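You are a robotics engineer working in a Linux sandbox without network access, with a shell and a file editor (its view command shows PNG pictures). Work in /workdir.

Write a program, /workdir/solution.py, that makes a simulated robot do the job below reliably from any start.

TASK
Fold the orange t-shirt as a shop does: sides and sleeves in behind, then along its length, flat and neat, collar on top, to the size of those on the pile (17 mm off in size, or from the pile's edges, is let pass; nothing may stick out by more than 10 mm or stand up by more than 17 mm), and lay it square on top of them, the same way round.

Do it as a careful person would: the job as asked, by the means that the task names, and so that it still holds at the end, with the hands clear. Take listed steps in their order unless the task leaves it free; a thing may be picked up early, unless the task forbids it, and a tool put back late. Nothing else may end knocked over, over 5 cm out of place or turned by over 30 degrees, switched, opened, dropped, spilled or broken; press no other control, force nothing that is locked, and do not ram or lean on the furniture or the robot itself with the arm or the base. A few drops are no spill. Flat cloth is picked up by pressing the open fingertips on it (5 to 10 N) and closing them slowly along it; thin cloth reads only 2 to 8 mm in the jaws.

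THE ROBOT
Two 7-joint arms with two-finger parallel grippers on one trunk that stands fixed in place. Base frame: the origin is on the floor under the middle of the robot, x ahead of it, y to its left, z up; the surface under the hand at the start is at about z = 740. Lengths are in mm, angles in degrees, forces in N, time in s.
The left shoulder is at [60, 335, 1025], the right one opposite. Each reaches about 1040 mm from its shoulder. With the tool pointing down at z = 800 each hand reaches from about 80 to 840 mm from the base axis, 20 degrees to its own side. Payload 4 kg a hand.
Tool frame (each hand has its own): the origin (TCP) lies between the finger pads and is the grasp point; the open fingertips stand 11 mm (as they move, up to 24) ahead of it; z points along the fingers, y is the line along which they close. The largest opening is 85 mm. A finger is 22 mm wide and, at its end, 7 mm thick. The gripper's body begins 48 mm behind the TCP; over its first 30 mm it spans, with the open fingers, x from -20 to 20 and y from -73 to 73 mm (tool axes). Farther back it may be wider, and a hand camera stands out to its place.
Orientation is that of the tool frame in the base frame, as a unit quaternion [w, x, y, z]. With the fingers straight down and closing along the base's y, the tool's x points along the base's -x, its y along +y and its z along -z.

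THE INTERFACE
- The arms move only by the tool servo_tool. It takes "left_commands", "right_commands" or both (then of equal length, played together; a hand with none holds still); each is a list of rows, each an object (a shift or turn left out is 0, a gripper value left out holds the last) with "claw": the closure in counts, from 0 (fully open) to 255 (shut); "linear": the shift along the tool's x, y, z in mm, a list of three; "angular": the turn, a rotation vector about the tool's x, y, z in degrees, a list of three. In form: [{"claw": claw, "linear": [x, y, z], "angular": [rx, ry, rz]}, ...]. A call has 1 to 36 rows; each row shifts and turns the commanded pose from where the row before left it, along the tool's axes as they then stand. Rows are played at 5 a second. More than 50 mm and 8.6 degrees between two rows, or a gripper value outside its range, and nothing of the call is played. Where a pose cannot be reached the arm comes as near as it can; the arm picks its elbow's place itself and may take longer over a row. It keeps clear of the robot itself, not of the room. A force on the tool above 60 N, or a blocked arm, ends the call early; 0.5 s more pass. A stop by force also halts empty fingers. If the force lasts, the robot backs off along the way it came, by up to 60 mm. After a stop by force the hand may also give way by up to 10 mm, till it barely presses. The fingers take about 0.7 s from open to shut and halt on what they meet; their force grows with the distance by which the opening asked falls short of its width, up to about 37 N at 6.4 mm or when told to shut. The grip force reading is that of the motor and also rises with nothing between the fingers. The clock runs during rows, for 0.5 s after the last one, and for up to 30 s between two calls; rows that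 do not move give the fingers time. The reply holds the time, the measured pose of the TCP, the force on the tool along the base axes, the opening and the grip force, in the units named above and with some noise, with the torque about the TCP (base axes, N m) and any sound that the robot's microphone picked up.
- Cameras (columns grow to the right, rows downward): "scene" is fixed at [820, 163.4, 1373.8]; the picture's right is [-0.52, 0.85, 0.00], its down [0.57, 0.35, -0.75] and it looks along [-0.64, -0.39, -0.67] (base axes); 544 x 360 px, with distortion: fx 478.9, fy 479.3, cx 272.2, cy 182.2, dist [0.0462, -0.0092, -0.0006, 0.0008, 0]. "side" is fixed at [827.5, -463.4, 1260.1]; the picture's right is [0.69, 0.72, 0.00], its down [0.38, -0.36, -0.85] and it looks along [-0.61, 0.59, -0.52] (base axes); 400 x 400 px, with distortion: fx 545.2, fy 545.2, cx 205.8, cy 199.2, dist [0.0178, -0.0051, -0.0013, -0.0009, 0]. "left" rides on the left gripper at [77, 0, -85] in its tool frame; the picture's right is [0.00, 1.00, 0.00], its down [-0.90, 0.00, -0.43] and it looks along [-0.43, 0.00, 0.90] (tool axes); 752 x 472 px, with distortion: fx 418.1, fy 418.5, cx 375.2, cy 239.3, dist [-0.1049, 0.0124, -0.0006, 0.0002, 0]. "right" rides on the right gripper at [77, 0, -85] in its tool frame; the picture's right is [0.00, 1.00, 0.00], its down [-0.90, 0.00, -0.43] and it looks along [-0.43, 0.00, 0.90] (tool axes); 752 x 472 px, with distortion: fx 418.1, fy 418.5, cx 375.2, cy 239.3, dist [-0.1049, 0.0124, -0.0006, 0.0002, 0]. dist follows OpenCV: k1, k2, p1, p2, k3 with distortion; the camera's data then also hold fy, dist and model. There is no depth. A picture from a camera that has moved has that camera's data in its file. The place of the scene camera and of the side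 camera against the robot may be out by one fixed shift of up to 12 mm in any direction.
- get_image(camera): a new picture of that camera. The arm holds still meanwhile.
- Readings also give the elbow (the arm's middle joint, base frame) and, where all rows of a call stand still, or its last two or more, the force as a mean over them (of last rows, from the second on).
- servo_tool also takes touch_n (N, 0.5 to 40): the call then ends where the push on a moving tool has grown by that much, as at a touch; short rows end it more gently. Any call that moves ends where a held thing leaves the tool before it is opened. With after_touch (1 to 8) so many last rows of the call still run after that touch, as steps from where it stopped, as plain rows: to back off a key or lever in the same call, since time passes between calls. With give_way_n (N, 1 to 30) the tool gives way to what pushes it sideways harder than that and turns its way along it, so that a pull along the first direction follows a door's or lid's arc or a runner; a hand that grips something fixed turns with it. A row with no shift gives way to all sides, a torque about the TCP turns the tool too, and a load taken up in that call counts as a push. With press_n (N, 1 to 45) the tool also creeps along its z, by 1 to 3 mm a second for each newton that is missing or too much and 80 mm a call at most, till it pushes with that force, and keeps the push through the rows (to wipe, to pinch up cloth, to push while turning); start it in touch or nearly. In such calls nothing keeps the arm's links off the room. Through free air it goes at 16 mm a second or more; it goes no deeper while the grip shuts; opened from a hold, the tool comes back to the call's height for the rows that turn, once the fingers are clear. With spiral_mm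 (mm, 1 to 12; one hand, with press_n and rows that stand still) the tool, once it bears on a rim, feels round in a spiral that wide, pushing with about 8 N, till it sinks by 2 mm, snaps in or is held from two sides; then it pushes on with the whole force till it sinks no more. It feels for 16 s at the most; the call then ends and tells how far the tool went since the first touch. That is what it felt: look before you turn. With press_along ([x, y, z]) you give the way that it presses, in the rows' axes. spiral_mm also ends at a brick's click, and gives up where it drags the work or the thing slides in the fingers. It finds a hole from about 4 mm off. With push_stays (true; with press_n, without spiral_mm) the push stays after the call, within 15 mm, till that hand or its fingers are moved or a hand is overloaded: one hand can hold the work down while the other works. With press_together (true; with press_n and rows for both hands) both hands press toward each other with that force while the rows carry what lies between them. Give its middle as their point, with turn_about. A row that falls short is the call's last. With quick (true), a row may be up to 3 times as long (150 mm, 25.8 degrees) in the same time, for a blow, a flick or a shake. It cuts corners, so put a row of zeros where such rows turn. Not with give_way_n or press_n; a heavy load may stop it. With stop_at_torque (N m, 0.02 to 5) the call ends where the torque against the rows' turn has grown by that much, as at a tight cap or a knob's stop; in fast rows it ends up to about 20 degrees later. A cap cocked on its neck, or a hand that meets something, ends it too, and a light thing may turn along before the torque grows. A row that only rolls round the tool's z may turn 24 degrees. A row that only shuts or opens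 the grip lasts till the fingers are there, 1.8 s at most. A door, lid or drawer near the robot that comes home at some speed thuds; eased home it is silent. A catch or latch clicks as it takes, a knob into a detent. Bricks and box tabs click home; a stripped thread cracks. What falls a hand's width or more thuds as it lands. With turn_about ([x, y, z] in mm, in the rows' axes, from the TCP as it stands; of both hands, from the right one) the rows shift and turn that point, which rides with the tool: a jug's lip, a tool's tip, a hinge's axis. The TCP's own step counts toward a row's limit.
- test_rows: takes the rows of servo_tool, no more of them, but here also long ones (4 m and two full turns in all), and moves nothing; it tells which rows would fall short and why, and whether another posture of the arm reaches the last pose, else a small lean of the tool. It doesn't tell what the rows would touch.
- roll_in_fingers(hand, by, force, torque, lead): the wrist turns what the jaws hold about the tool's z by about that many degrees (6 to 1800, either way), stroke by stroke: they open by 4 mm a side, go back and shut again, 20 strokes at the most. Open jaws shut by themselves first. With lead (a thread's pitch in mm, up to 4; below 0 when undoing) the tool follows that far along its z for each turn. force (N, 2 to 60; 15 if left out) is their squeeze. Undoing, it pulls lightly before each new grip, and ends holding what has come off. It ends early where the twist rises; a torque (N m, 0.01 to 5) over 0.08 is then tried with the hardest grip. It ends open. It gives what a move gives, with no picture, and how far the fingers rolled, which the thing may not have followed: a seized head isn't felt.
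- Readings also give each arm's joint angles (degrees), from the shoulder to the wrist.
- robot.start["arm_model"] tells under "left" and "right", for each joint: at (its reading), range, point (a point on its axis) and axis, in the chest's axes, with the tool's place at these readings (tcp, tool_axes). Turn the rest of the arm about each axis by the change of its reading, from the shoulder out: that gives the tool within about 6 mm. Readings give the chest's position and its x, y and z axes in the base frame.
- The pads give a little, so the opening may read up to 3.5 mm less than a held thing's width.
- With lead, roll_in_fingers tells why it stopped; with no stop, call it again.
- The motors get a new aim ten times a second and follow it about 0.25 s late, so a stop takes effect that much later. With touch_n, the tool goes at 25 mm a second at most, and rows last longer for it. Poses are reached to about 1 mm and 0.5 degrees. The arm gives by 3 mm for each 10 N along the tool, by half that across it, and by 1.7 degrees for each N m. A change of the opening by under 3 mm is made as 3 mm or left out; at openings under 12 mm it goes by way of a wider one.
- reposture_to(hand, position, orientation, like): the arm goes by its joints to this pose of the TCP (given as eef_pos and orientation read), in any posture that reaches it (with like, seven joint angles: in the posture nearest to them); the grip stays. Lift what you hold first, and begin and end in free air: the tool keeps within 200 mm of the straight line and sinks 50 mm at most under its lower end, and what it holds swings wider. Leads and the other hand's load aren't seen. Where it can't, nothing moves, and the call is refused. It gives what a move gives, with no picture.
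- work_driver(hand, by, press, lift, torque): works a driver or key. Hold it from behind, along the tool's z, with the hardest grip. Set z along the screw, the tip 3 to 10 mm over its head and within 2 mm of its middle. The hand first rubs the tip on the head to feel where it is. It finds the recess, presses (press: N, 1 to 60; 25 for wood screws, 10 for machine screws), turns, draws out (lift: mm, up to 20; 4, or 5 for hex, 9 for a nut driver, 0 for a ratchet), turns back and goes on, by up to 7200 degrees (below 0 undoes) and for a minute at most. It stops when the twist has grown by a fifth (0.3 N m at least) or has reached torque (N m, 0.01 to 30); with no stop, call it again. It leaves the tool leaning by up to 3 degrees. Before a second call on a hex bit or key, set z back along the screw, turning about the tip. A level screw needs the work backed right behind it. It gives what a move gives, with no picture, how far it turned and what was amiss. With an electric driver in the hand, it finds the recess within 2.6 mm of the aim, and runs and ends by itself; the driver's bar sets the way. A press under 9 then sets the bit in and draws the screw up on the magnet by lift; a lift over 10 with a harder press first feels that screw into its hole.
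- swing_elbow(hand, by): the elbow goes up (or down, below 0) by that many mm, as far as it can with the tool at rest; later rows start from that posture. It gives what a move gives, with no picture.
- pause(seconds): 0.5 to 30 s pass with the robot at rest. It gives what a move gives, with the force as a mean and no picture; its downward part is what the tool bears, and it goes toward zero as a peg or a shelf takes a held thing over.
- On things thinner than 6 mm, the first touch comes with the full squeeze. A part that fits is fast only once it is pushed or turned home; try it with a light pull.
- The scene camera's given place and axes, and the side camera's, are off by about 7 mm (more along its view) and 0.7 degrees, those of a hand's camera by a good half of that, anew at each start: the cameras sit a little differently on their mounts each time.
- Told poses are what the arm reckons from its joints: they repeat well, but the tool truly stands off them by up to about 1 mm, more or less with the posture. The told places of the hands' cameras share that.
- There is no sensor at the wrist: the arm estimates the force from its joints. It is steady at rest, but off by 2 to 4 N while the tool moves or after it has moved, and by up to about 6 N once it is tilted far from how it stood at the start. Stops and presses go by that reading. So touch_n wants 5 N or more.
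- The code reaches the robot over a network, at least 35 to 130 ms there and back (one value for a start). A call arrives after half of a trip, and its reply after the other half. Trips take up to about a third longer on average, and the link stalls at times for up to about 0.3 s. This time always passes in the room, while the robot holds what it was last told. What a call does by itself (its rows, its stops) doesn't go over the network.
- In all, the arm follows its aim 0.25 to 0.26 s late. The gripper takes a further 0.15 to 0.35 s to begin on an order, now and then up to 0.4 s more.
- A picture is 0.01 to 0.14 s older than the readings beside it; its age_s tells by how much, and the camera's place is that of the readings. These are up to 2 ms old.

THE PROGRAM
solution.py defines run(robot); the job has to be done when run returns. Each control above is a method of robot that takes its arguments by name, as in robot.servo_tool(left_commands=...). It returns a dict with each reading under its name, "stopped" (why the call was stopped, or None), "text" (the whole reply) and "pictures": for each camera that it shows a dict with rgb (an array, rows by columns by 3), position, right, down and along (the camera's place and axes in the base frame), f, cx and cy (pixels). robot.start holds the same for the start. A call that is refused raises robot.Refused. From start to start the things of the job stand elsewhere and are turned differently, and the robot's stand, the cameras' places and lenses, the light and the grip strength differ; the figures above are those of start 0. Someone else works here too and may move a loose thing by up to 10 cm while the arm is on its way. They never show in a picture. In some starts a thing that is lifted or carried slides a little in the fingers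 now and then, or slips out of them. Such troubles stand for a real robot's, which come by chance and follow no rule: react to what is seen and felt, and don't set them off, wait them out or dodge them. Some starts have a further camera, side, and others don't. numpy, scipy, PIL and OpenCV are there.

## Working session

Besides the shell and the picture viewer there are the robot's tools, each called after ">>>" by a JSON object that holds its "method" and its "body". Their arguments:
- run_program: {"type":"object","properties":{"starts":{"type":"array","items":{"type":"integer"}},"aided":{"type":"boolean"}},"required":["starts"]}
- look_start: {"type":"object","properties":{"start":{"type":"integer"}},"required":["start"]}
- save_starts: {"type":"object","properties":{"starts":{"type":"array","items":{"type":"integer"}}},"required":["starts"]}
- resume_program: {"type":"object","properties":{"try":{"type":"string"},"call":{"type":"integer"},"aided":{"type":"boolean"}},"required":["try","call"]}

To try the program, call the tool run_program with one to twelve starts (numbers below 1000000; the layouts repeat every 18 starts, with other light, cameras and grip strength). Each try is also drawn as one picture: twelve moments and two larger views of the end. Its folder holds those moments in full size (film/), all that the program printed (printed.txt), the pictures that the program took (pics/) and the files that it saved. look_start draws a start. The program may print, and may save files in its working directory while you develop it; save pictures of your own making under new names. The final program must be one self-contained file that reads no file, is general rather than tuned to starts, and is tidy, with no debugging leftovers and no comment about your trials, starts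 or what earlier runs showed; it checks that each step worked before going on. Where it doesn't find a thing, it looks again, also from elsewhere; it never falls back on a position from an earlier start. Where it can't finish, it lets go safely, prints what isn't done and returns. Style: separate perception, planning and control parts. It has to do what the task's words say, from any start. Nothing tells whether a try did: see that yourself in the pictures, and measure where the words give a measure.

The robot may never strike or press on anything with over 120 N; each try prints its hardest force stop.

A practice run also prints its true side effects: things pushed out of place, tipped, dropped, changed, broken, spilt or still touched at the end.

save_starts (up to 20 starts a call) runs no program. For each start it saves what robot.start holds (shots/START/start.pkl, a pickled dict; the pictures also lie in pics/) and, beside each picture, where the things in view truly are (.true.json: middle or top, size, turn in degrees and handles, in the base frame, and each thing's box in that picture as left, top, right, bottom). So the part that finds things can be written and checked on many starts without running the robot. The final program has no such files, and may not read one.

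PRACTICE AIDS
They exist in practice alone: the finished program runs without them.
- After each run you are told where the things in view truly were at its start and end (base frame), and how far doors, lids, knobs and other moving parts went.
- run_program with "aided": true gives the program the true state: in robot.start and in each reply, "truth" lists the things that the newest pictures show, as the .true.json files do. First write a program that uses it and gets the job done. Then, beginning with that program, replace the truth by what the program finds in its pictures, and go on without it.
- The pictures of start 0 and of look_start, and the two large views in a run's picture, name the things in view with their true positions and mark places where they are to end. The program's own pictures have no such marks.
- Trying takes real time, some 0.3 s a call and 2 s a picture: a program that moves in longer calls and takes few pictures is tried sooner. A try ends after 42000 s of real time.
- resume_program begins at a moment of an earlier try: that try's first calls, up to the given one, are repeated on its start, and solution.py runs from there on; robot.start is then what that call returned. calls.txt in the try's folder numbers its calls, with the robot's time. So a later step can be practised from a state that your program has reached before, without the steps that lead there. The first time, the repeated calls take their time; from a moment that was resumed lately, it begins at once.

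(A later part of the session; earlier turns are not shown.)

View /workdir/runs/005_start11/film.png

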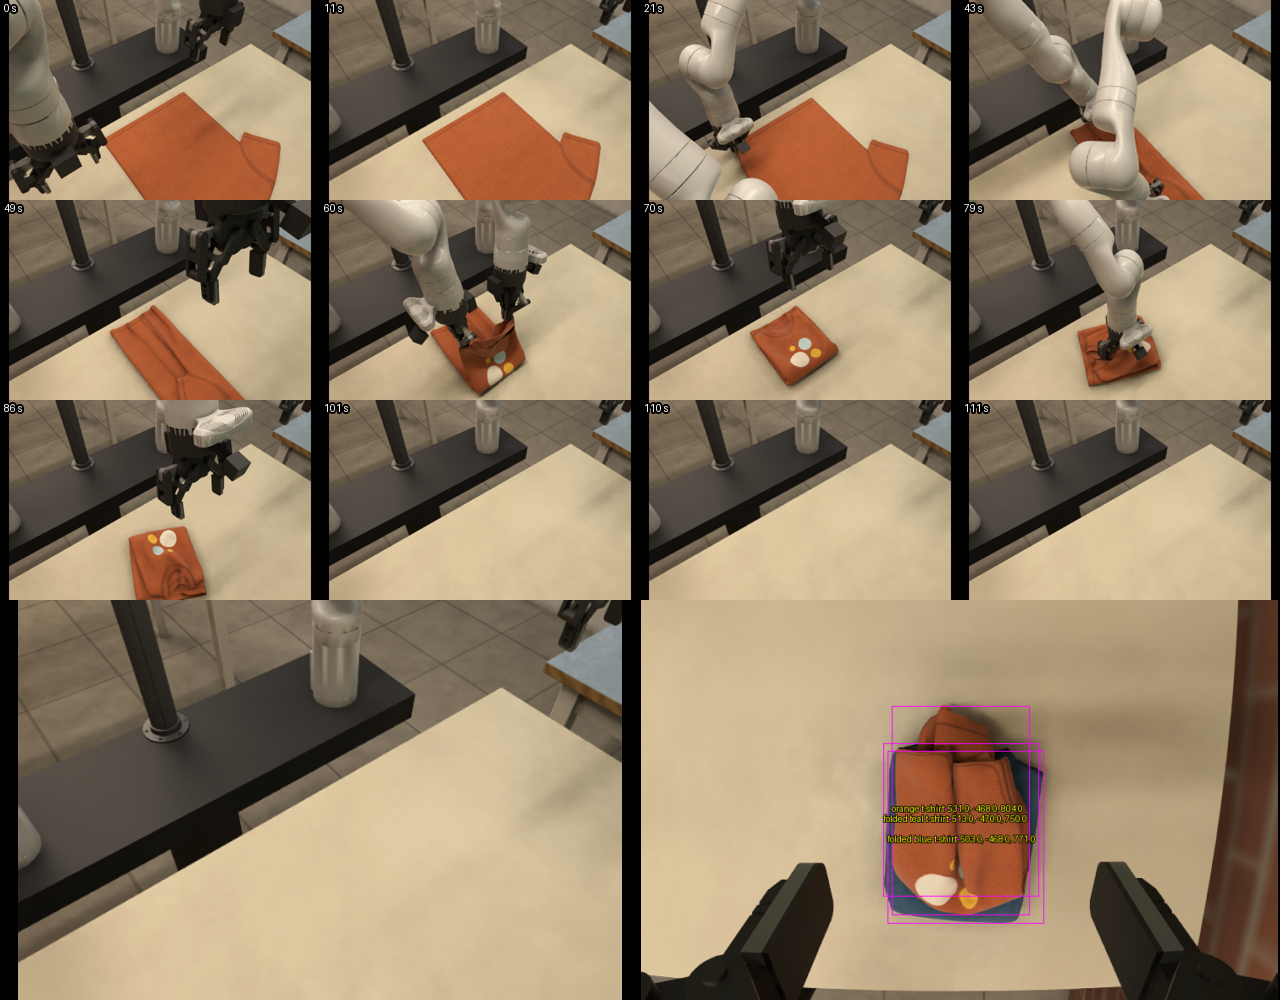

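```bash
cd /workdir; ls runs/005_start11/pics runs/005_start11/film; cat runs/005_start11/log.txt | cut -c1-260
```

```text
runs/005_start11/film:
00_0s.png
01_11s.png
02_21s.png
03_43s.png
04_49s.png
05_60s.png
06_70s.png
07_79s.png
08_86s.png
09_101s.png
10_110s.png
11_111s.png

runs/005_start11/pics:
000_left.json
000_left.png
000_right.json
000_right.png
000_scene.json
000_scene.png
000_side.json
000_side.png
002_left.json
002_left.png
003_right.json
003_right.png
005_left.json
005_left.png
007_right.json
007_right.png
009_left.json
009_left.png
010_right.json
010_right.png
013_right.json
013_right.png
019_left.json
019_left.png
020_right.json
020_right.png
021_scene.json
021_scene.png
026_left.json
026_left.png
036_left.json
036_left.png
037_scene.json
037_scene.png
038_side.json
038_side.png
043_left.json
043_left.png
044_right.json
044_right.png
046_scene.json
046_scene.png
047_side.json
047_side.png
048_left.json
048_left.png
053_right.json
053_right.png
054_scene.json
054_scene.png
055_side.json
055_side.png
059_right.json
059_right.png
061_right.json
061_right.png
062_scene.json
062_scene.png
063_side.json
063_side.png
065_right.json
065_right.png
066_scene.json
066_scene.png
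067_side.json
067_side.png
069_right.json
069_right.png
070_scene.json
070_scene.png
071_side.json
071_side.png
076_right.json
076_right.png
078_scene.json
078_scene.png
079_side.json
079_side.png
080_right.json
080_right.png
082_scene.json
082_scene.png
083_side.json
083_side.png
084_right.json
084_right.png
086_scene.json
086_scene.png
087_side.json
087_side.png
088_right.json
088_right.png
092_right.json
092_right.png
093_scene.json
093_scene.png
094_side.json
094_side.png
[1] go t=1.8 real=3 stop=None
      left [ 380.   200.7 1180.6] yaw 0 lean [-0.1  0.1] F [-0.2, 0.3, -0.1] w 85.3 g 0.1 [-9, 7, -37, 71, 4, 103, 153]
      right [ 379.8 -279.1 1180.3] yaw -0 lean [-0.3 -0.1] F [-1.4, -1.0, -1.1] w 85.3 g 0.0 [-54, 11, -78, 74, 11, 103, 159]
[2] pic left
      TRUTH {'centre': [528.0, 53.0, 742.0], 'corners': [[296.0, 219.0, 742.0], [297.0, -114.0, 742.0], [644.0, -199.0, 743.0], [641.0, 306.0, 743.0]], 'top_z': 749.0, 'own_corners': [[297.0, -114.0, 742.0], [296.0, 219.0, 742.0], [641.0, 306.0, 743.0], [644.0
[3] pic right
      TRUTH {'centre': [528.0, 53.0, 742.0], 'corners': [[296.0, 219.0, 742.0], [297.0, -114.0, 742.0], [644.0, -199.0, 743.0], [641.0, 306.0, 743.0]], 'top_z': 749.0, 'own_corners': [[297.0, -114.0, 742.0], [296.0, 219.0, 742.0], [641.0, 306.0, 743.0], [644.0
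[4] go t=4.9 real=11 stop=None
      left [ 469.7  199.3 1149. ] yaw 90 lean [ 0.2 14.9] F [0.0, -0.5, 0.0] w 85.3 g 0.1 [-9, 15, -22, 69, -9, 94, 77]
      right [ 470.1 -300.6 1148.8] yaw -90 lean [  0.5 -14.8] F [-3.4, -1.0, 1.6] w 85.3 g 0.0 [-40, 20, -50, 67, 1, 98, 82]
[5] pic left
      TRUTH {'centre': [528.0, 53.0, 742.0], 'corners': [[296.0, 219.0, 742.0], [297.0, -114.0, 742.0], [644.0, -199.0, 743.0], [641.0, 306.0, 743.0]], 'top_z': 749.0, 'own_corners': [[297.0, -114.0, 742.0], [296.0, 219.0, 742.0], [641.0, 306.0, 743.0], [644.0
[6] pic right
      TRUTH {'centre': [528.0, 53.0, 742.0], 'corners': [[296.0, 219.0, 742.0], [297.0, -114.0, 742.0], [644.0, -199.0, 743.0], [641.0, 306.0, 743.0]], 'top_z': 749.0, 'own_corners': [[297.0, -114.0, 742.0], [296.0, 219.0, 742.0], [641.0, 306.0, 743.0], [644.0
[7] go t=8.1 real=19 stop=None
      left [ 620.4  170.4 1160.4] yaw 180 lean [-15.1  -0. ] F [0.7, -0.1, -0.2] w 85.3 g 0.1 [18, 28, -2, 46, 6, 92, -19]
      right [ 619.8 -229.5 1160.4] yaw -180 lean [-14.9  -0.1] F [-2.7, -2.7, 1.3] w 85.3 g 0.2 [-1, 27, -26, 50, 17, 91, -19]
[8] pic left
      TRUTH {'centre': [528.0, 53.0, 742.0], 'corners': [[296.0, 219.0, 742.0], [297.0, -114.0, 742.0], [644.0, -199.0, 743.0], [641.0, 306.0, 743.0]], 'top_z': 749.0, 'own_corners': [[297.0, -114.0, 742.0], [296.0, 219.0, 742.0], [641.0, 306.0, 743.0], [644.0
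[9] pic right
      TRUTH {'centre': [528.0, 53.0, 742.0], 'corners': [[296.0, 219.0, 742.0], [297.0, -114.0, 742.0], [644.0, -199.0, 743.0], [641.0, 306.0, 743.0]], 'top_z': 749.0, 'own_corners': [[297.0, -114.0, 742.0], [296.0, 219.0, 742.0], [641.0, 306.0, 743.0], [644.0
SURVEY Frame(origin=array([296.7,  51.2]), yaw=np.float64(0.38583056871991017)) array([[  0. , 165.2],
       [262.7, 165.2],
       [246.6, 203.3],
       [339.7, 261.1],
       [400.2, 156.9],
       [435.7,  66.9],
       [447.3,  54.2],
       [436.1,  33.4],
       [431.1,   0. ]]) {'left': array([ 9. , -0.9, -1.3, -0.2, -0.1, -0.4]), 'right': array([-1.2,  1. , 11.1, -0.5,  0. ,  0.1])} 0.43803990128039466
[10] look t=11.1 real=26 stop=None
      left [ 480.7  400.4 1049.9] yaw 179 lean [-0.2  0. ] F [0.8, -0.6, 1.1] w 85.3 g 0.0 [-9, 16, 2, 83, 0, 81, 11]
      right [ 583.9 -466.5 1070.7] yaw -180 lean [-15.3  -0. ] F [-0.9, 0.1, 1.7] w 85.3 g 0.0 [-34, 22, -26, 74, 7, 70, 10]
[11] pic right
      TRUTH {'centre': [528.0, 53.0, 742.0], 'corners': [[296.0, 219.0, 742.0], [297.0, -114.0, 742.0], [644.0, -199.0, 743.0], [641.0, 306.0, 743.0]], 'top_z': 749.0, 'own_corners': [[297.0, -114.0, 742.0], [296.0, 219.0, 742.0], [641.0, 306.0, 743.0], [644.0
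PILE Frame(origin=array([ 504.4, -466.5]), yaw=-5.322308820646867) 216.82814729113647 177.39345363542967
[12] over t=14.9 real=33 stop=None
      left [ 323.7 -110.9  792.6] yaw 180 lean [ 0.3 -0.1] F [0.8, -1.0, 0.7] w 35.6 g 0.1 [52, 43, -11, 90, 10, 49, -67]
      right [ 623.3 -194.6  791.8] yaw -180 lean [-0.   0.3] F [-2.2, -1.6, 1.3] w 35.6 g 0.0 [4, 51, -20, 74, 18, 58, -26]
[13] down t=15.9 real=36 stop=None
      left [ 323.  -109.6  749.6] yaw 180 lean [-0.   0.2] F [0.1, 0.0, 0.0] w 35.6 g 0.0 [53, 46, -10, 92, 11, 42, -68]
      right [ 623.7 -195.1  748.6] yaw -180 lean [ 0.2 -0.1] F [-2.4, -1.6, -0.5] w 35.6 g 0.1 [3, 55, -20, 75, 20, 53, -27]
[14] pinch t=19.1 real=97 stop=None
      left [323.3 -94.1 742.4] yaw 181 lean [-0.3  0.5] F [-0.7, -2.3, 6.3] w 4.4 g 11.1 [52, 46, -9, 96, 11, 39, -68]
      right [ 625.4 -178.1  743. ] yaw -180 lean [-0.3 -0.3] F [-2.4, -2.8, 7.9] w 3.1 g 5.5 [5, 56, -20, 75, 20, 53, -28]
[15] drag t=20.6 real=132 stop=None
      left [ 320.3 -143.1  749. ] yaw 180 lean [ 0.2 -0.3] F [0.5, 0.9, 0.2] w 4.4 g 11.1 [56, 50, -9, 85, 10, 47, -69]
      right [ 621.  -230.8  749.3] yaw -180 lean [0.5 0.1] F [-2.4, -1.1, -1.3] w 3.1 g 5.0 [0, 54, -20, 77, 20, 52, -24]
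[16] pic left
      TRUTH {'centre': [525.0, 3.0, 742.0], 'corners': [[292.0, 167.0, 742.0], [299.0, -150.0, 748.0], [653.0, -227.0, 745.0], [637.0, 256.0, 742.0]], 'top_z': 759.0, 'own_corners': [[299.0, -150.0, 748.0], [292.0, 167.0, 742.0], [637.0, 256.0, 742.0], [637.0,
[17] pic right
[18] pic scene
[19] fold t=24.0 real=208 stop=None
      left [321.5 -42.1 756.5] yaw 180 lean [ 0.2 22.3] F [-0.5, 0.8, 0.5] w 3.9 g 10.6 [24, 41, -26, 122, 6, 5, -48]
      right [622.2  46.5 758.9] yaw -180 lean [-5.9 17. ] F [-3.3, -1.5, -0.1] w 3.1 g 5.1 [40, 74, -10, 29, 26, 86, -47]
[20] release t=26.0 real=232 stop=None
      left [322.3  -6.2 847.3] yaw 180 lean [-0.  22.1] F [0.6, -0.1, 0.1] w 16.1 g 0.0 [10, 28, -38, 122, 2, 20, -44]
      right [621.4  82.5 849.3] yaw -180 lean [-10.2  12.5] F [-5.0, -0.2, -1.1] w 16.1 g 0.1 [42, 67, -10, 28, 25, 88, -47]
[21] look t=30.2 real=243 stop=None
      left [ 621.8   -1.  1158.2] yaw 180 lean [-18.2   2.1] F [0.8, 0.3, -1.3] w 84.8 g 0.1 [29, 42, -26, 25, 29, 99, -38]
      right [ 481.9 -400.1 1050.1] yaw -180 lean [0.1 0. ] F [-1.3, 0.0, -0.4] w 85.3 g 0.0 [-21, 17, -16, 82, 5, 82, 5]
[22] pic left
      TRUTH {'centre': [524.0, 34.0, 744.0], 'corners': [[292.0, 167.0, 742.0], [294.0, -85.0, 753.0], [719.0, -86.0, 749.0], [637.0, 256.0, 742.0]], 'top_z': 761.0, 'own_corners': [[300.0, -25.0, 758.0], [292.0, 167.0, 742.0], [637.0, 256.0, 742.0], [634.0, 5
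FOLDS Frame(origin=array([292. ,   1.1]), yaw=np.float64(0.24383880270845645)) {-1: array([89.5, 88. ])} 0.7476092697695769
[23] over t=34.5 real=250 stop=None
      left [617.2 250.  791.2] yaw 180 lean [-0.   0.2] F [0.2, 0.4, 0.0] w 36.4 g 0.1 [-7, 51, -28, 78, 25, 57, -26]
      right [317.4 162.2 792. ] yaw -180 lean [-0.2  0. ] F [-4.5, 0.4, 0.8] w 35.9 g 0.1 [50, 49, -22, 80, 21, 55, -78]
[24] down t=36.2 real=258 stop=None
      left [617.3 250.6 749.1] yaw 180 lean [-0.   0.2] F [0.1, 0.2, -0.4] w 36.4 g 0.0 [-6, 54, -27, 80, 27, 52, -28]
      right [316.3 163.  749.6] yaw -180 lean [-0.2 -0. ] F [-2.7, -0.6, -0.8] w 35.9 g 0.0 [51, 52, -21, 82, 22, 50, -78]
[25] pinch t=39.4 real=316 stop=None
      left [618.6 234.  742.2] yaw 180 lean [-0.2 -0.1] F [0.3, 2.4, 7.5] w 3.9 g 4.6 [-4, 55, -26, 79, 27, 52, -30]
      right [317.1 147.  742.9] yaw -179 lean [-0.2 -0.5] F [-1.6, 0.4, 7.4] w 2.3 g 40.6 [50, 51, -21, 86, 23, 47, -78]
[26] fold t=42.5 real=412 stop=None
      left [617.4 -40.3 759.3] yaw 180 lean [ -4.7 -17.7] F [1.2, 0.6, -0.8] w 3.9 g 5.1 [38, 74, -16, 29, 31, 88, -48]
      right [316.8  44.9 755.6] yaw -179 lean [ -0.  -21.9] F [0.1, 0.4, 1.7] w 2.1 g 41.1 [24, 41, -28, 123, 22, 5, -65]
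[27] release t=44.9 real=451 stop=None
      left [617.  -76.  848.1] yaw 180 lean [ -9.4 -13.6] F [0.9, 0.4, -0.8] w 16.1 g 0.1 [40, 67, -16, 28, 31, 90, -49]
      right [317.7   7.5 846.2] yaw -180 lean [ -0.1 -21.8] F [-2.8, 0.1, -1.5] w 16.1 g 0.0 [5, 30, -48, 123, 20, 21, -62]
[28] look t=48.4 real=458 stop=None
      left [ 618.2    2.9 1161.2] yaw 180 lean [-17.8   2.3] F [0.7, -1.3, -0.1] w 85.3 g 0.1 [29, 41, -22, 26, 26, 99, -37]
      right [ 480.1 -400.1 1046.8] yaw -180 lean [ 0.3 -0.5] F [-2.9, 0.2, -0.4] w 85.3 g 0.1 [-48, 27, -61, 81, 23, 86, -12]
[29] pic left
      TRUTH {'centre': [522.0, 5.0, 747.0], 'corners': [[292.0, 92.0, 752.0], [293.0, -82.0, 753.0], [717.0, -82.0, 748.0], [720.0, 90.0, 744.0]], 'top_z': 763.0, 'own_corners': [[299.0, -22.0, 758.0], [294.0, 39.0, 752.0], [632.0, -55.0, 759.0], [630.0, 45.0,
FOLDS Frame(origin=array([289.1,   3. ]), yaw=np.float64(0.6784714282939951)) {-1: array([88.5, 89.4]), 1: array([89.1, 85.9])} 0.8177218049347657
[30] pic scene
      TRUTH {'centre': [522.0, 5.0, 747.0], 'corners': [[292.0, 92.0, 752.0], [293.0, -82.0, 753.0], [717.0, -82.0, 748.0], [720.0, 90.0, 744.0]], 'top_z': 763.0, 'own_corners': [[299.0, -22.0, 758.0], [294.0, 39.0, 752.0], [632.0, -55.0, 759.0], [630.0, 45.0,
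[31] pic side
[32] over t=52.4 real=468 stop=None
      left [717.6  75.  793.5] yaw 271 lean [-0.2  6. ] F [0.1, 0.6, -0.7] w 43.9 g 0.0 [15, 67, -13, 36, 7, 75, -112]
      right [717.3 -61.5 793.3] yaw -269 lean [ 0.1 -5.9] F [-1.3, -0.6, -1.3] w 43.9 g 0.1 [13, 70, -27, 32, 20, 79, -116]
[33] down t=53.4 real=477 stop=None
      left [715.8  73.8 753.7] yaw 270 lean [0.1 5.7] F [0.5, -0.7, 0.3] w 43.9 g 0.0 [15, 70, -12, 37, 7, 72, -112]
      right [716.8 -61.4 753.5] yaw -270 lean [ 0.1 -5.9] F [-2.0, -1.6, 2.4] w 43.9 g 0.0 [13, 72, -26, 35, 20, 74, -116]
[34] pinch t=56.8 real=559 stop=None
      left [697.1  71.8 744.9] yaw 270 lean [-0.3  6. ] F [2.1, -0.1, 6.6] w 1.6 g 40.6 [15, 66, -12, 47, 6, 65, -113]
      right [698.  -60.5 745.8] yaw -270 lean [-0.6 -5.8] F [0.5, 0.1, 6.3] w 1.6 g 40.6 [12, 69, -26, 45, 20, 67, -119]
[35] pic left
      TRUTH {'centre': [526.0, 6.0, 747.0], 'corners': [[296.0, 92.0, 753.0], [296.0, -80.0, 753.0], [705.0, -84.0, 743.0], [717.0, 86.0, 751.0]], 'top_z': 763.0, 'own_corners': [[302.0, -20.0, 758.0], [297.0, 42.0, 752.0], [635.0, -55.0, 758.0], [635.0, 45.0,
[36] pic right
[37] fold t=59.9 real=645 stop=None
      left [466.8  69.  888.7] yaw 270 lean [-8.7  5.7] F [0.3, -0.8, -0.6] w 1.6 g 40.5 [24, 25, -12, 103, 8, 42, -130]
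      right [468.4 -64.8 889.5] yaw -270 lean [-8.9 -6.2] F [-1.0, 0.4, -0.1] w 1.6 g 40.7 [12, 28, -29, 102, 20, 44, -140]
[38] pic scene
      TRUTH {'centre': [459.0, 6.0, 779.0], 'corners': [[296.0, 100.0, 747.0], [296.0, -81.0, 753.0], [541.0, -78.0, 754.0], [542.0, 87.0, 758.0]], 'top_z': 923.0, 'own_corners': [[302.0, -21.0, 757.0], [297.0, 41.0, 752.0], [465.0, 48.0, 758.0], [480.0, 50.0,
[39] pic side
[40] pic left
[41] fold t=62.5 real=712 stop=None
      left [339.6  67.4 764.4] yaw 270 lean [-22.2   5.8] F [0.9, 0.2, -0.7] w 1.6 g 40.8 [78, 34, 30, 139, 14, -8, -160]
      right [339.5 -64.3 763.6] yaw -269 lean [-22.7  -5.8] F [-2.3, -2.8, 1.7] w 1.6 g 41.0 [81, 36, 33, 139, 24, -9, -169]
[42] release t=64.9 real=761 stop=None
      left [302.7  66.6 854.7] yaw 270 lean [-22.1   5.8] F [0.5, -0.2, -0.9] w 19.5 g 0.0 [104, 18, 51, 137, 6, 14, -153]
      right [302.8 -65.1 853.9] yaw -269 lean [-22.3  -6. ] F [-1.4, -2.0, -0.4] w 19.5 g 0.0 [104, 18, 52, 137, 5, 14, -151]
[43] look t=69.4 real=775 stop=None
      left [ 479.8  398.9 1050.9] yaw 180 lean [-0.1  0.1] F [-0.2, 0.1, -0.1] w 85.3 g 0.1 [125, -54, 70, 84, 54, 109, -42]
      right [ 478.1    3.6 1070.4] yaw -180 lean [-15.5  -0.2] F [-1.8, -0.9, -2.2] w 85.3 g 0.0 [65, 23, 32, 74, -3, 74, -37]
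[44] pic right
      TRUTH {'centre': [416.0, 6.0, 753.0], 'corners': [[295.0, 101.0, 743.0], [296.0, -84.0, 752.0], [499.0, -88.0, 750.0], [507.0, 97.0, 750.0]], 'top_z': 779.0, 'own_corners': [[302.0, -22.0, 756.0], [298.0, 42.0, 753.0], [448.0, 49.0, 749.0], [407.0, 47.0,
PACK Frame(origin=array([401.6,   7.4]), yaw=np.float64(179.86968183591785)) 216.41564865644483 189.81907218969172
[45] pic scene
      TRUTH {'centre': [416.0, 6.0, 753.0], 'corners': [[295.0, 101.0, 743.0], [296.0, -84.0, 752.0], [499.0, -88.0, 750.0], [507.0, 97.0, 750.0]], 'top_z': 779.0, 'own_corners': [[302.0, -22.0, 756.0], [298.0, 42.0, 753.0], [448.0, 49.0, 749.0], [407.0, 47.0,
[46] pic side
[47] go t=73.3 real=790 stop=None
      left [ 479.8  398.9 1050.9] yaw 180 lean [-0.1  0.1] F [0.2, -0.1, 0.1] w 85.3 g 0.1 [125, -54, 70, 84, 54, 109, -42]
      right [400.2   5.8 757.4] yaw -270 lean [0.2 0.4] F [-2.5, -0.2, -0.9] w 85.3 g 0.0 [68, 47, 38, 100, -38, 47, -102]
[48] press t=75.5 real=836 stop=None
      left [ 479.8  399.  1050.9] yaw 180 lean [-0.1  0.1] F [0.3, -0.1, 0.1] w 85.3 g 0.0 [125, -54, 70, 84, 54, 109, -42]
      right [400.1   6.3 740. ] yaw -270 lean [0.2 0.3] F [-2.7, -0.5, 2.5] w 85.3 g 0.4 [68, 49, 37, 100, -40, 45, -101]
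[49] pic right
      TRUTH {'centre': [416.0, 5.0, 752.0], 'corners': [[295.0, 101.0, 743.0], [296.0, -83.0, 752.0], [499.0, -88.0, 750.0], [506.0, 97.0, 752.0]], 'top_z': 779.0, 'own_corners': [[303.0, -21.0, 756.0], [298.0, 42.0, 753.0], [448.0, 49.0, 748.0], [407.0, 47.0,
[50] spin t=78.5 real=948 stop=None
      left [ 479.8  398.9 1050.9] yaw 180 lean [-0.1  0.1] F [0.0, 0.2, 0.0] w 85.3 g 0.1 [125, -54, 70, 84, 54, 109, -42]
      right [441.6   7.6 734.7] yaw -183 lean [ 0.1 -0. ] F [-1.8, -0.7, 2.8] w 86.1 g 1.8 [50, 48, 13, 93, -15, 41, -31]
      OFF 5.7
[51] pic right
      TRUTH {'centre': [436.0, 17.0, 752.0], 'corners': [[301.0, -60.0, 743.0], [470.0, -127.0, 753.0], [550.0, 61.0, 752.0], [381.0, 133.0, 754.0]], 'top_z': 779.0, 'own_corners': [[418.0, -92.0, 759.0], [356.0, -80.0, 752.0], [404.0, 61.0, 748.0], [391.0, 15
[52] pic scene
[53] pic side
[54] spin t=81.5 real=1079 stop=None
      left [ 479.7  398.9 1050.9] yaw 180 lean [-0.1  0.1] F [0.1, 0.0, 0.1] w 85.3 g 0.1 [125, -54, 70, 84, 54, 109, -42]
      right [478.3   8.1 733.5] yaw -95 lean [0.4 0.2] F [-4.7, -0.9, 8.9] w 86.3 g 2.3 [33, 51, -10, 86, 11, 45, 37]
      OFF 7.0
[55] pic right
      TRUTH {'centre': [467.0, 1.0, 752.0], 'corners': [[346.0, -42.0, 755.0], [531.0, -140.0, 743.0], [614.0, 22.0, 753.0], [434.0, 118.0, 752.0]], 'top_z': 779.0, 'own_corners': [[574.0, -22.0, 763.0], [556.0, -87.0, 753.0], [419.0, -27.0, 748.0], [468.0, -4
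[56] pic scene
[57] pic side
[58] look t=86.3 real=1131 stop=None
      left [ 479.1  401.1 1049.5] yaw 180 lean [-0.1  0.1] F [-0.1, -0.4, -0.1] w 85.3 g 0.0 [122, -47, 79, 84, 47, 102, -36]
      right [ 558.8    3.9 1068.2] yaw -180 lean [-15.1   0. ] F [-1.8, -0.5, -1.0] w 85.3 g 0.2 [43, 31, 9, 59, 4, 79, -37]
[59] pic right
      TRUTH {'centre': [466.0, 0.0, 753.0], 'corners': [[345.0, -47.0, 750.0], [532.0, -141.0, 742.0], [615.0, 25.0, 752.0], [429.0, 117.0, 750.0]], 'top_z': 779.0, 'own_corners': [[577.0, -26.0, 756.0], [556.0, -87.0, 753.0], [419.0, -29.0, 750.0], [468.0, -4
PACK Frame(origin=array([476.7,  -6.6]), yaw=-24.4335184406022) 221.68025611664837 191.52483630329095
[60] pic scene
      TRUTH {'centre': [466.0, 0.0, 753.0], 'corners': [[345.0, -47.0, 750.0], [532.0, -141.0, 742.0], [615.0, 25.0, 752.0], [429.0, 117.0, 750.0]], 'top_z': 779.0, 'own_corners': [[577.0, -26.0, 756.0], [556.0, -87.0, 753.0], [419.0, -29.0, 750.0], [468.0, -4
[61] pic side
[62] over t=89.6 real=1138 stop=None
      left [ 479.1  401.  1049.5] yaw 180 lean [-0.1  0.1] F [-0.3, -0.2, -0.2] w 85.3 g 0.0 [122, -47, 79, 84, 47, 102, -36]
      right [382.7  34.9 795.8] yaw -114 lean [-0.1  0.1] F [-1.7, 0.4, 0.2] w 43.9 g 0.0 [42, 40, -10, 96, 9, 46, 10]
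[63] down t=90.5 real=1147 stop=None
      left [ 479.1  401.1 1049.5] yaw 180 lean [-0.1  0.1] F [-0.4, -0.5, -0.1] w 85.3 g 0.0 [122, -47, 79, 84, 47, 102, -36]
      right [383.6  36.6 763.7] yaw -114 lean [-0.1  0.1] F [-2.1, -0.6, 0.5] w 43.9 g 0.0 [44, 43, -8, 97, 8, 41, 10]
[64] pinch t=93.9 real=1235 stop=None
      left [ 479.   401.1 1049.5] yaw 180 lean [-0.1  0.1] F [-0.3, -0.4, -0.3] w 85.3 g 0.1 [122, -47, 79, 84, 47, 102, -36]
      right [403.2  28.7 747.7] yaw -114 lean [-0.1  0.1] F [-4.9, 0.6, 5.3] w 5.2 g 7.1 [42, 45, -8, 95, 9, 40, 12]
[65] pic right
      TRUTH {'centre': [468.0, -1.0, 752.0], 'corners': [[351.0, -39.0, 767.0], [532.0, -141.0, 742.0], [615.0, 25.0, 752.0], [427.0, 112.0, 754.0]], 'top_z': 783.0, 'own_corners': [[577.0, -26.0, 756.0], [556.0, -87.0, 753.0], [420.0, -29.0, 749.0], [468.0, -
[66] lift t=96.6 real=1336 stop=None
      left [ 479.2  401.1 1049.5] yaw 180 lean [-0.2  0.1] F [-0.1, -0.3, -0.4] w 85.3 g 0.0 [122, -47, 79, 84, 47, 102, -36]
      right [563.9 -45.3 979.5] yaw -114 lean [0.1 0.2] F [-4.2, -0.6, -0.2] w 4.7 g 4.7 [25, 40, -9, 57, 6, 84, 33]
[67] pic scene
      TRUTH {'centre': [565.0, -52.0, 870.0], 'corners': [[491.0, -59.0, 763.0], [616.0, -107.0, 833.0], [652.0, -35.0, 803.0], [547.0, 27.0, 936.0]], 'top_z': 992.0, 'own_corners': [[571.0, -5.0, 741.0], [501.0, -69.0, 746.0], [542.0, -89.0, 887.0], [571.0, -
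[68] pic side
[69] pic right
[70] carry t=100.5 real=1423 stop=None
      left [ 479.3  400.8 1049.5] yaw 180 lean [-0.1  0.1] F [-0.3, -0.2, -0.5] w 85.3 g 0.2 [122, -47, 79, 84, 47, 102, -36]
      right [ 662.2 -482.4  970.4] yaw -95 lean [-0.1 -0.2] F [-3.5, -0.8, -0.2] w 4.7 g 5.1 [-18, 47, -12, 45, 8, 88, 95]
[71] pic scene
      TRUTH {'centre': [661.0, -484.0, 858.0], 'corners': [[569.0, -437.0, 789.0], [654.0, -559.0, 938.0], [759.0, -477.0, 800.0], [665.0, -412.0, 917.0]], 'top_z': 981.0, 'own_corners': [[661.0, -432.0, 742.0], [599.0, -431.0, 783.0], [645.0, -531.0, 868.0], 
[72] pic side
[73] pic right
[74] lay t=104.2 real=1517 stop=None
      left [ 479.1  401.  1049.5] yaw 180 lean [-0.1  0.1] F [-0.4, -0.7, -0.6] w 85.3 g 0.0 [122, -47, 79, 84, 47, 102, -35]
      right [ 422.  -457.9  789.5] yaw -95 lean [-21.9   0.8] F [0.0, -1.3, 1.6] w 5.2 g 6.3 [-42, 28, -18, 138, 9, -5, 102]
[75] pic scene
      TRUTH {'centre': [529.0, -468.0, 804.0], 'corners': [[446.0, -542.0, 798.0], [635.0, -496.0, 783.0], [657.0, -441.0, 757.0], [457.0, -398.0, 792.0]], 'top_z': 853.0, 'own_corners': [[657.0, -441.0, 757.0], [596.0, -433.0, 783.0], [516.0, -517.0, 802.0], 
[76] pic side
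[77] pic right
[78] release t=106.9 real=1575 stop=None
      left [ 479.1  400.9 1049.5] yaw 180 lean [-0.1  0.2] F [-0.2, -0.3, -0.2] w 85.3 g 0.1 [122, -47, 79, 84, 47, 102, -35]
      right [ 386.1 -455.   878.6] yaw -95 lean [-21.6   0.9] F [-1.5, -0.5, -1.6] w 26.0 g 0.2 [-72, 12, -47, 136, -2, 17, 114]
[79] look t=110.4 real=1583 stop=None
      left [ 480.6  399.9 1049.8] yaw 180 lean [-0.2 -0.3] F [0.7, 0.2, -0.6] w 85.3 g 0.0 [123, -47, 80, 84, 48, 102, -35]
      right [ 583.9 -466.2 1070.4] yaw -180 lean [-15.1  -0.1] F [-4.0, -1.2, -0.3] w 85.3 g 0.1 [-34, 22, -25, 74, 6, 71, 10]
[80] pic right
      TRUTH {'centre': [531.0, -468.0, 804.0], 'corners': [[432.0, -422.0, 794.0], [447.0, -543.0, 798.0], [636.0, -496.0, 781.0], [658.0, -444.0, 755.0]], 'top_z': 848.0, 'own_corners': [[658.0, -444.0, 755.0], [596.0, -433.0, 783.0], [517.0, -517.0, 803.0], 
PACK Frame(origin=array([ 534.8, -462.8]), yaw=4.871013086288656) 248.65481926896814 162.76924304481827
[81] pic scene
      TRUTH {'centre': [531.0, -468.0, 804.0], 'corners': [[432.0, -422.0, 794.0], [447.0, -543.0, 798.0], [636.0, -496.0, 781.0], [658.0, -444.0, 755.0]], 'top_z': 848.0, 'own_corners': [[658.0, -444.0, 755.0], [596.0, -433.0, 783.0], [517.0, -517.0, 803.0], 
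[82] pic side
```

```bash
cd /workdir; cat dev/mont.py; for s in 11 3 7 0 10 6; do echo $s; ls runs/005_start$s/pics/*.png | xargs -n1 basename | tr '\n' ' ' | sed 's/.png//g'; echo; done
```

```text
import sys, cv2, numpy as np
def mont(files, cols, out, w=600):
    ims=[]; h=int(w*472/752)
    for f in files:
        im=cv2.imread(f) if isinstance(f,str) else f
        if im is None: im=np.zeros((100,100,3),np.uint8)
        s=min(w/im.shape[1],h/im.shape[0])
        im=cv2.resize(im,None,fx=s,fy=s,interpolation=cv2.INTER_AREA)[:h,:w]
        if isinstance(f,str): cv2.putText(im,f.split('/')[-1][:-4],(3,14),0,0.45,(0,255,255),1)
        ims.append(im)
    rows=(len(ims)+cols-1)//cols
    M=np.zeros((rows*h,cols*w,3),np.uint8)
    for k,i in enumerate(ims):
        r,c=divmod(k,cols);M[r*h:r*h+i.shape[0],c*w:c*w+i.shape[1]]=i
    cv2.imwrite(out,M)
if __name__=='__main__':
    mont(sys.argv[4:],int(sys.argv[2]),sys.argv[1],int(sys.argv[3]))
11
000_left 000_right 000_scene 000_side 002_left 003_right 005_left 007_right 009_left 010_right 013_right 019_left 020_right 021_scene 026_left 036_left 037_scene 038_side 043_left 044_right 046_scene 047_side 048_left 053_right 054_scene 055_side 059_right 061_right 062_scene 063_side 065_right 066_scene 067_side 069_right 070_scene 071_side 076_right 078_scene 079_side 080_right 082_scene 083_side 084_right 086_scene 087_side 088_right 092_right 093_scene 094_side 
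3
000_left 000_right 000_scene 000_side 002_left 003_right 005_left 006_right 009_left 010_right 012_right 019_left 020_right 021_scene 026_left 036_left 037_scene 038_side 043_left 044_right 046_scene 047_side 048_left 053_right 054_scene 055_side 060_right 063_scene 064_side 065_right 068_scene 069_side 070_right 072_scene 073_side 074_right 078_right 079_scene 080_side 
7
000_left 000_right 000_scene 000_side 002_left 003_right 006_left 007_right 009_left 010_right 013_right 019_left 020_right 021_scene 026_left 036_left 037_scene 038_side 043_left 044_right 047_scene 048_side 049_left 054_right 055_scene 056_side 061_right 063_scene 064_side 065_right 068_scene 069_side 070_right 072_scene 073_side 074_right 078_right 079_scene 080_side 
0
000_left 000_right 000_scene 000_side 002_left 003_right 006_left 007_right 009_left 010_right 013_right 020_left 021_right 022_scene 027_left 037_left 038_scene 039_side 044_left 045_right 048_scene 049_side 050_left 056_right 057_scene 058_side 062_right 064_right 065_scene 066_side 
10
000_left 000_right 000_scene 000_side 002_left 003_right 006_left 007_right 009_left 010_right 013_right 019_left 020_right 021_scene 026_left 036_left 037_scene 038_side 043_left 044_right 048_scene 049_side 050_left 055_right 056_scene 057_side 062_right 065_scene 066_side 067_right 070_scene 071_side 072_right 074_scene 075_side 076_right 080_right 081_scene 082_side 
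6
000_left 000_right 000_scene 000_side 002_left 003_right 006_left 007_right 009_left 010_right 013_right 019_left 020_right 021_scene 026_left 036_left 037_scene 038_side 043_left 044_right 048_scene 049_side 050_left 055_right 056_scene 057_side 062_right 064_scene 065_side 066_right 069_scene 070_side 071_right 073_scene 074_side 075_right 079_right 080_scene 081_side 
```

```bash
cd /workdir; python3 - <<'E'
import sys; sys.path.insert(0,'dev')
from mont import mont
import cv2
def crop(f,x0,x1,y0,y1,t):
    im=cv2.imread(f)[y0:y1,x0:x1].copy(); im=cv2.resize(im,None,fx=1.5,fy=1.5); cv2.putText(im,t,(3,16),0,0.6,(0,255,255),2); return im
import numpy as np
L=[(11,'036_left','053_right'),(3,'036_left','053_right'),(7,'036_left','054_right'),(0,'037_left','056_right'),(10,'036_left','055_right'),(6,'036_left','055_right')]
a=[crop(f'runs/005_start{s}/pics/{p}.png',290,460,40,470,str(s)) for s,p,q in L]
cv2.imwrite('view/a.png',np.hstack(a))
b=[crop(f'runs/005_start{s}/pics/{q}.png',236,516,100,380,str(s)) for s,p,q in L]
cv2.imwrite('view/b.png',np.vstack([np.hstack(b[:3]),np.hstack(b[3:])]))
E
```

```text
(no output)
```

View /workdir/view/a.png

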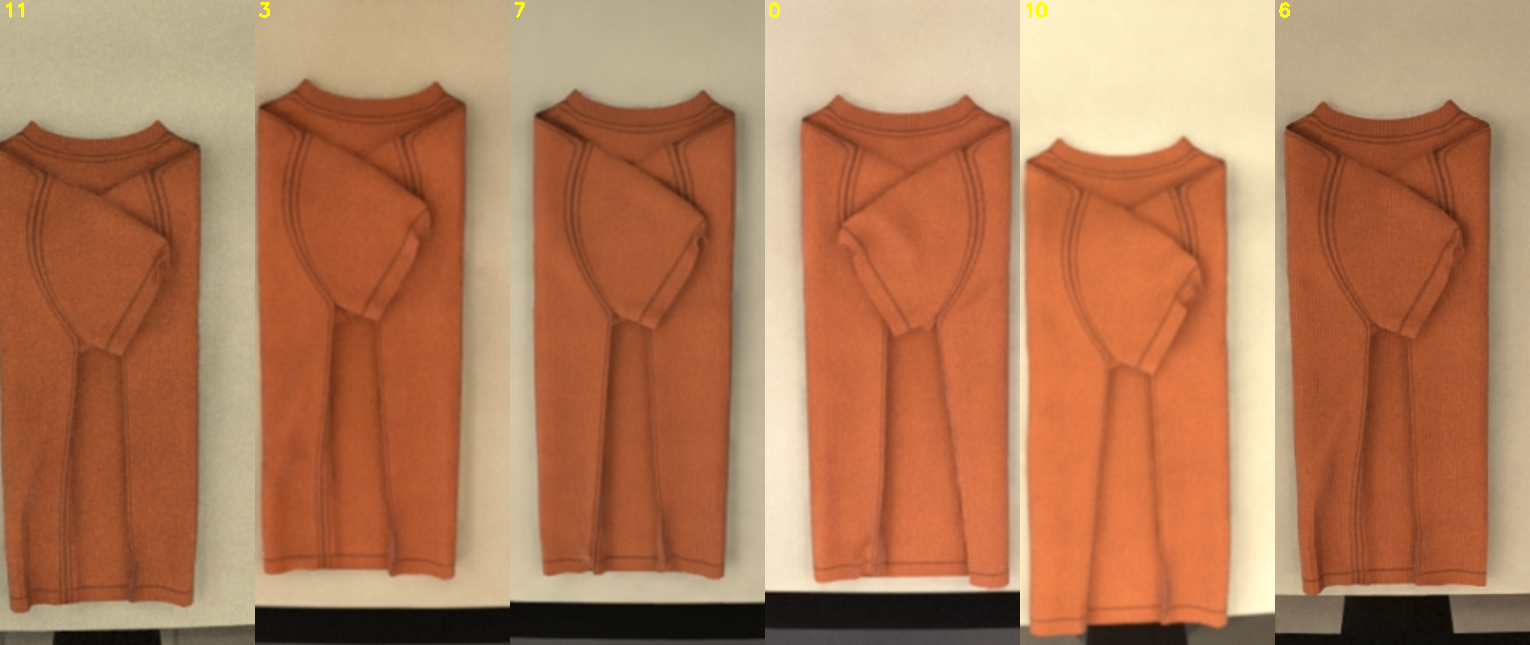

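View /workdir/view/b.png

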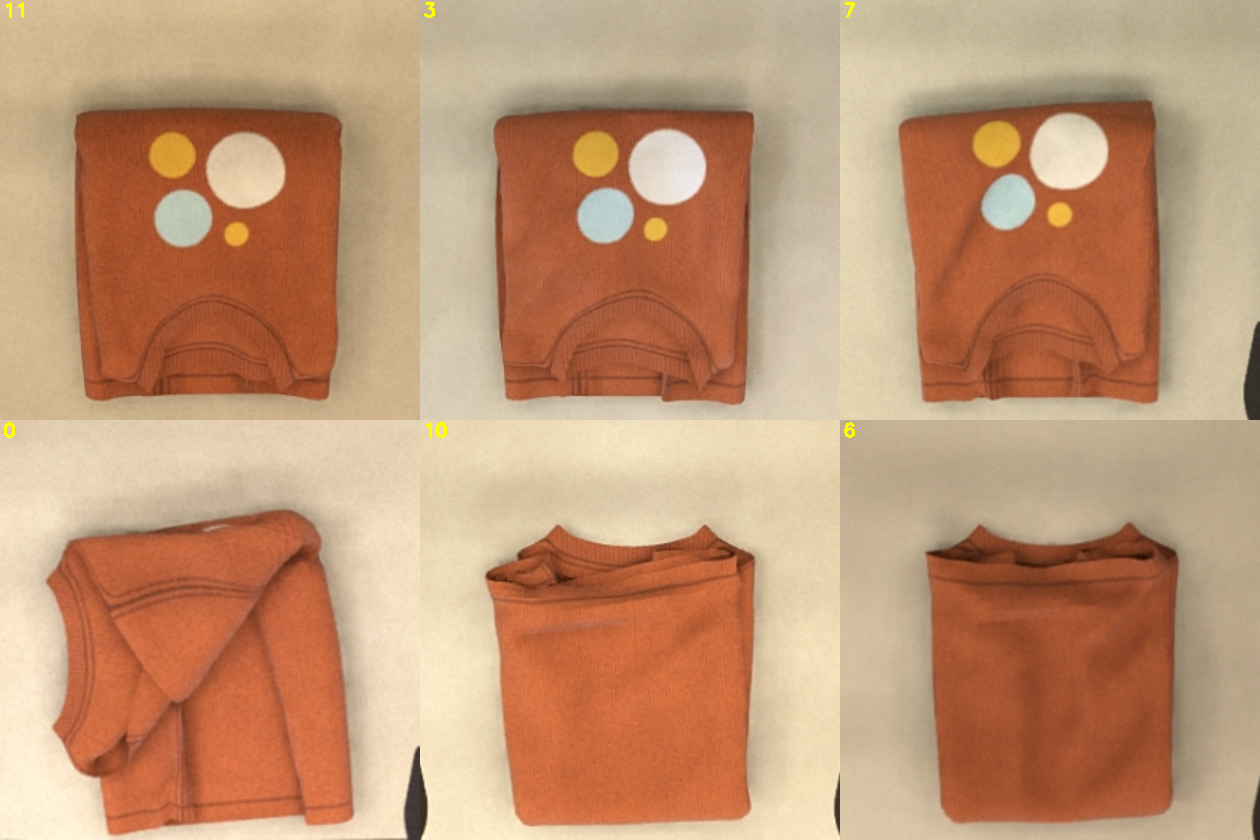

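```bash
cd /workdir; R=runs/005_start; python3 dev/mont.py view/a.png 4 400 ${R}3/pics/{060_right,063_scene,064_side,068_scene,069_side,072_scene,073_side,078_right}.png ${R}7/pics/{061_right,063_scene,064_side,068_scene,069_side,072_scene,073_side,078_right}.png; python3 dev/mont.py view/b.png 4 400 ${R}10/pics/{062_right,065_scene,066_side,070_scene,071_side,074_scene,075_side,080_right}.png ${R}6/pics/{062_right,064_scene,065_side,069_scene,070_side,073_scene,074_side,079_right}.png
```

```text
(no output)
```

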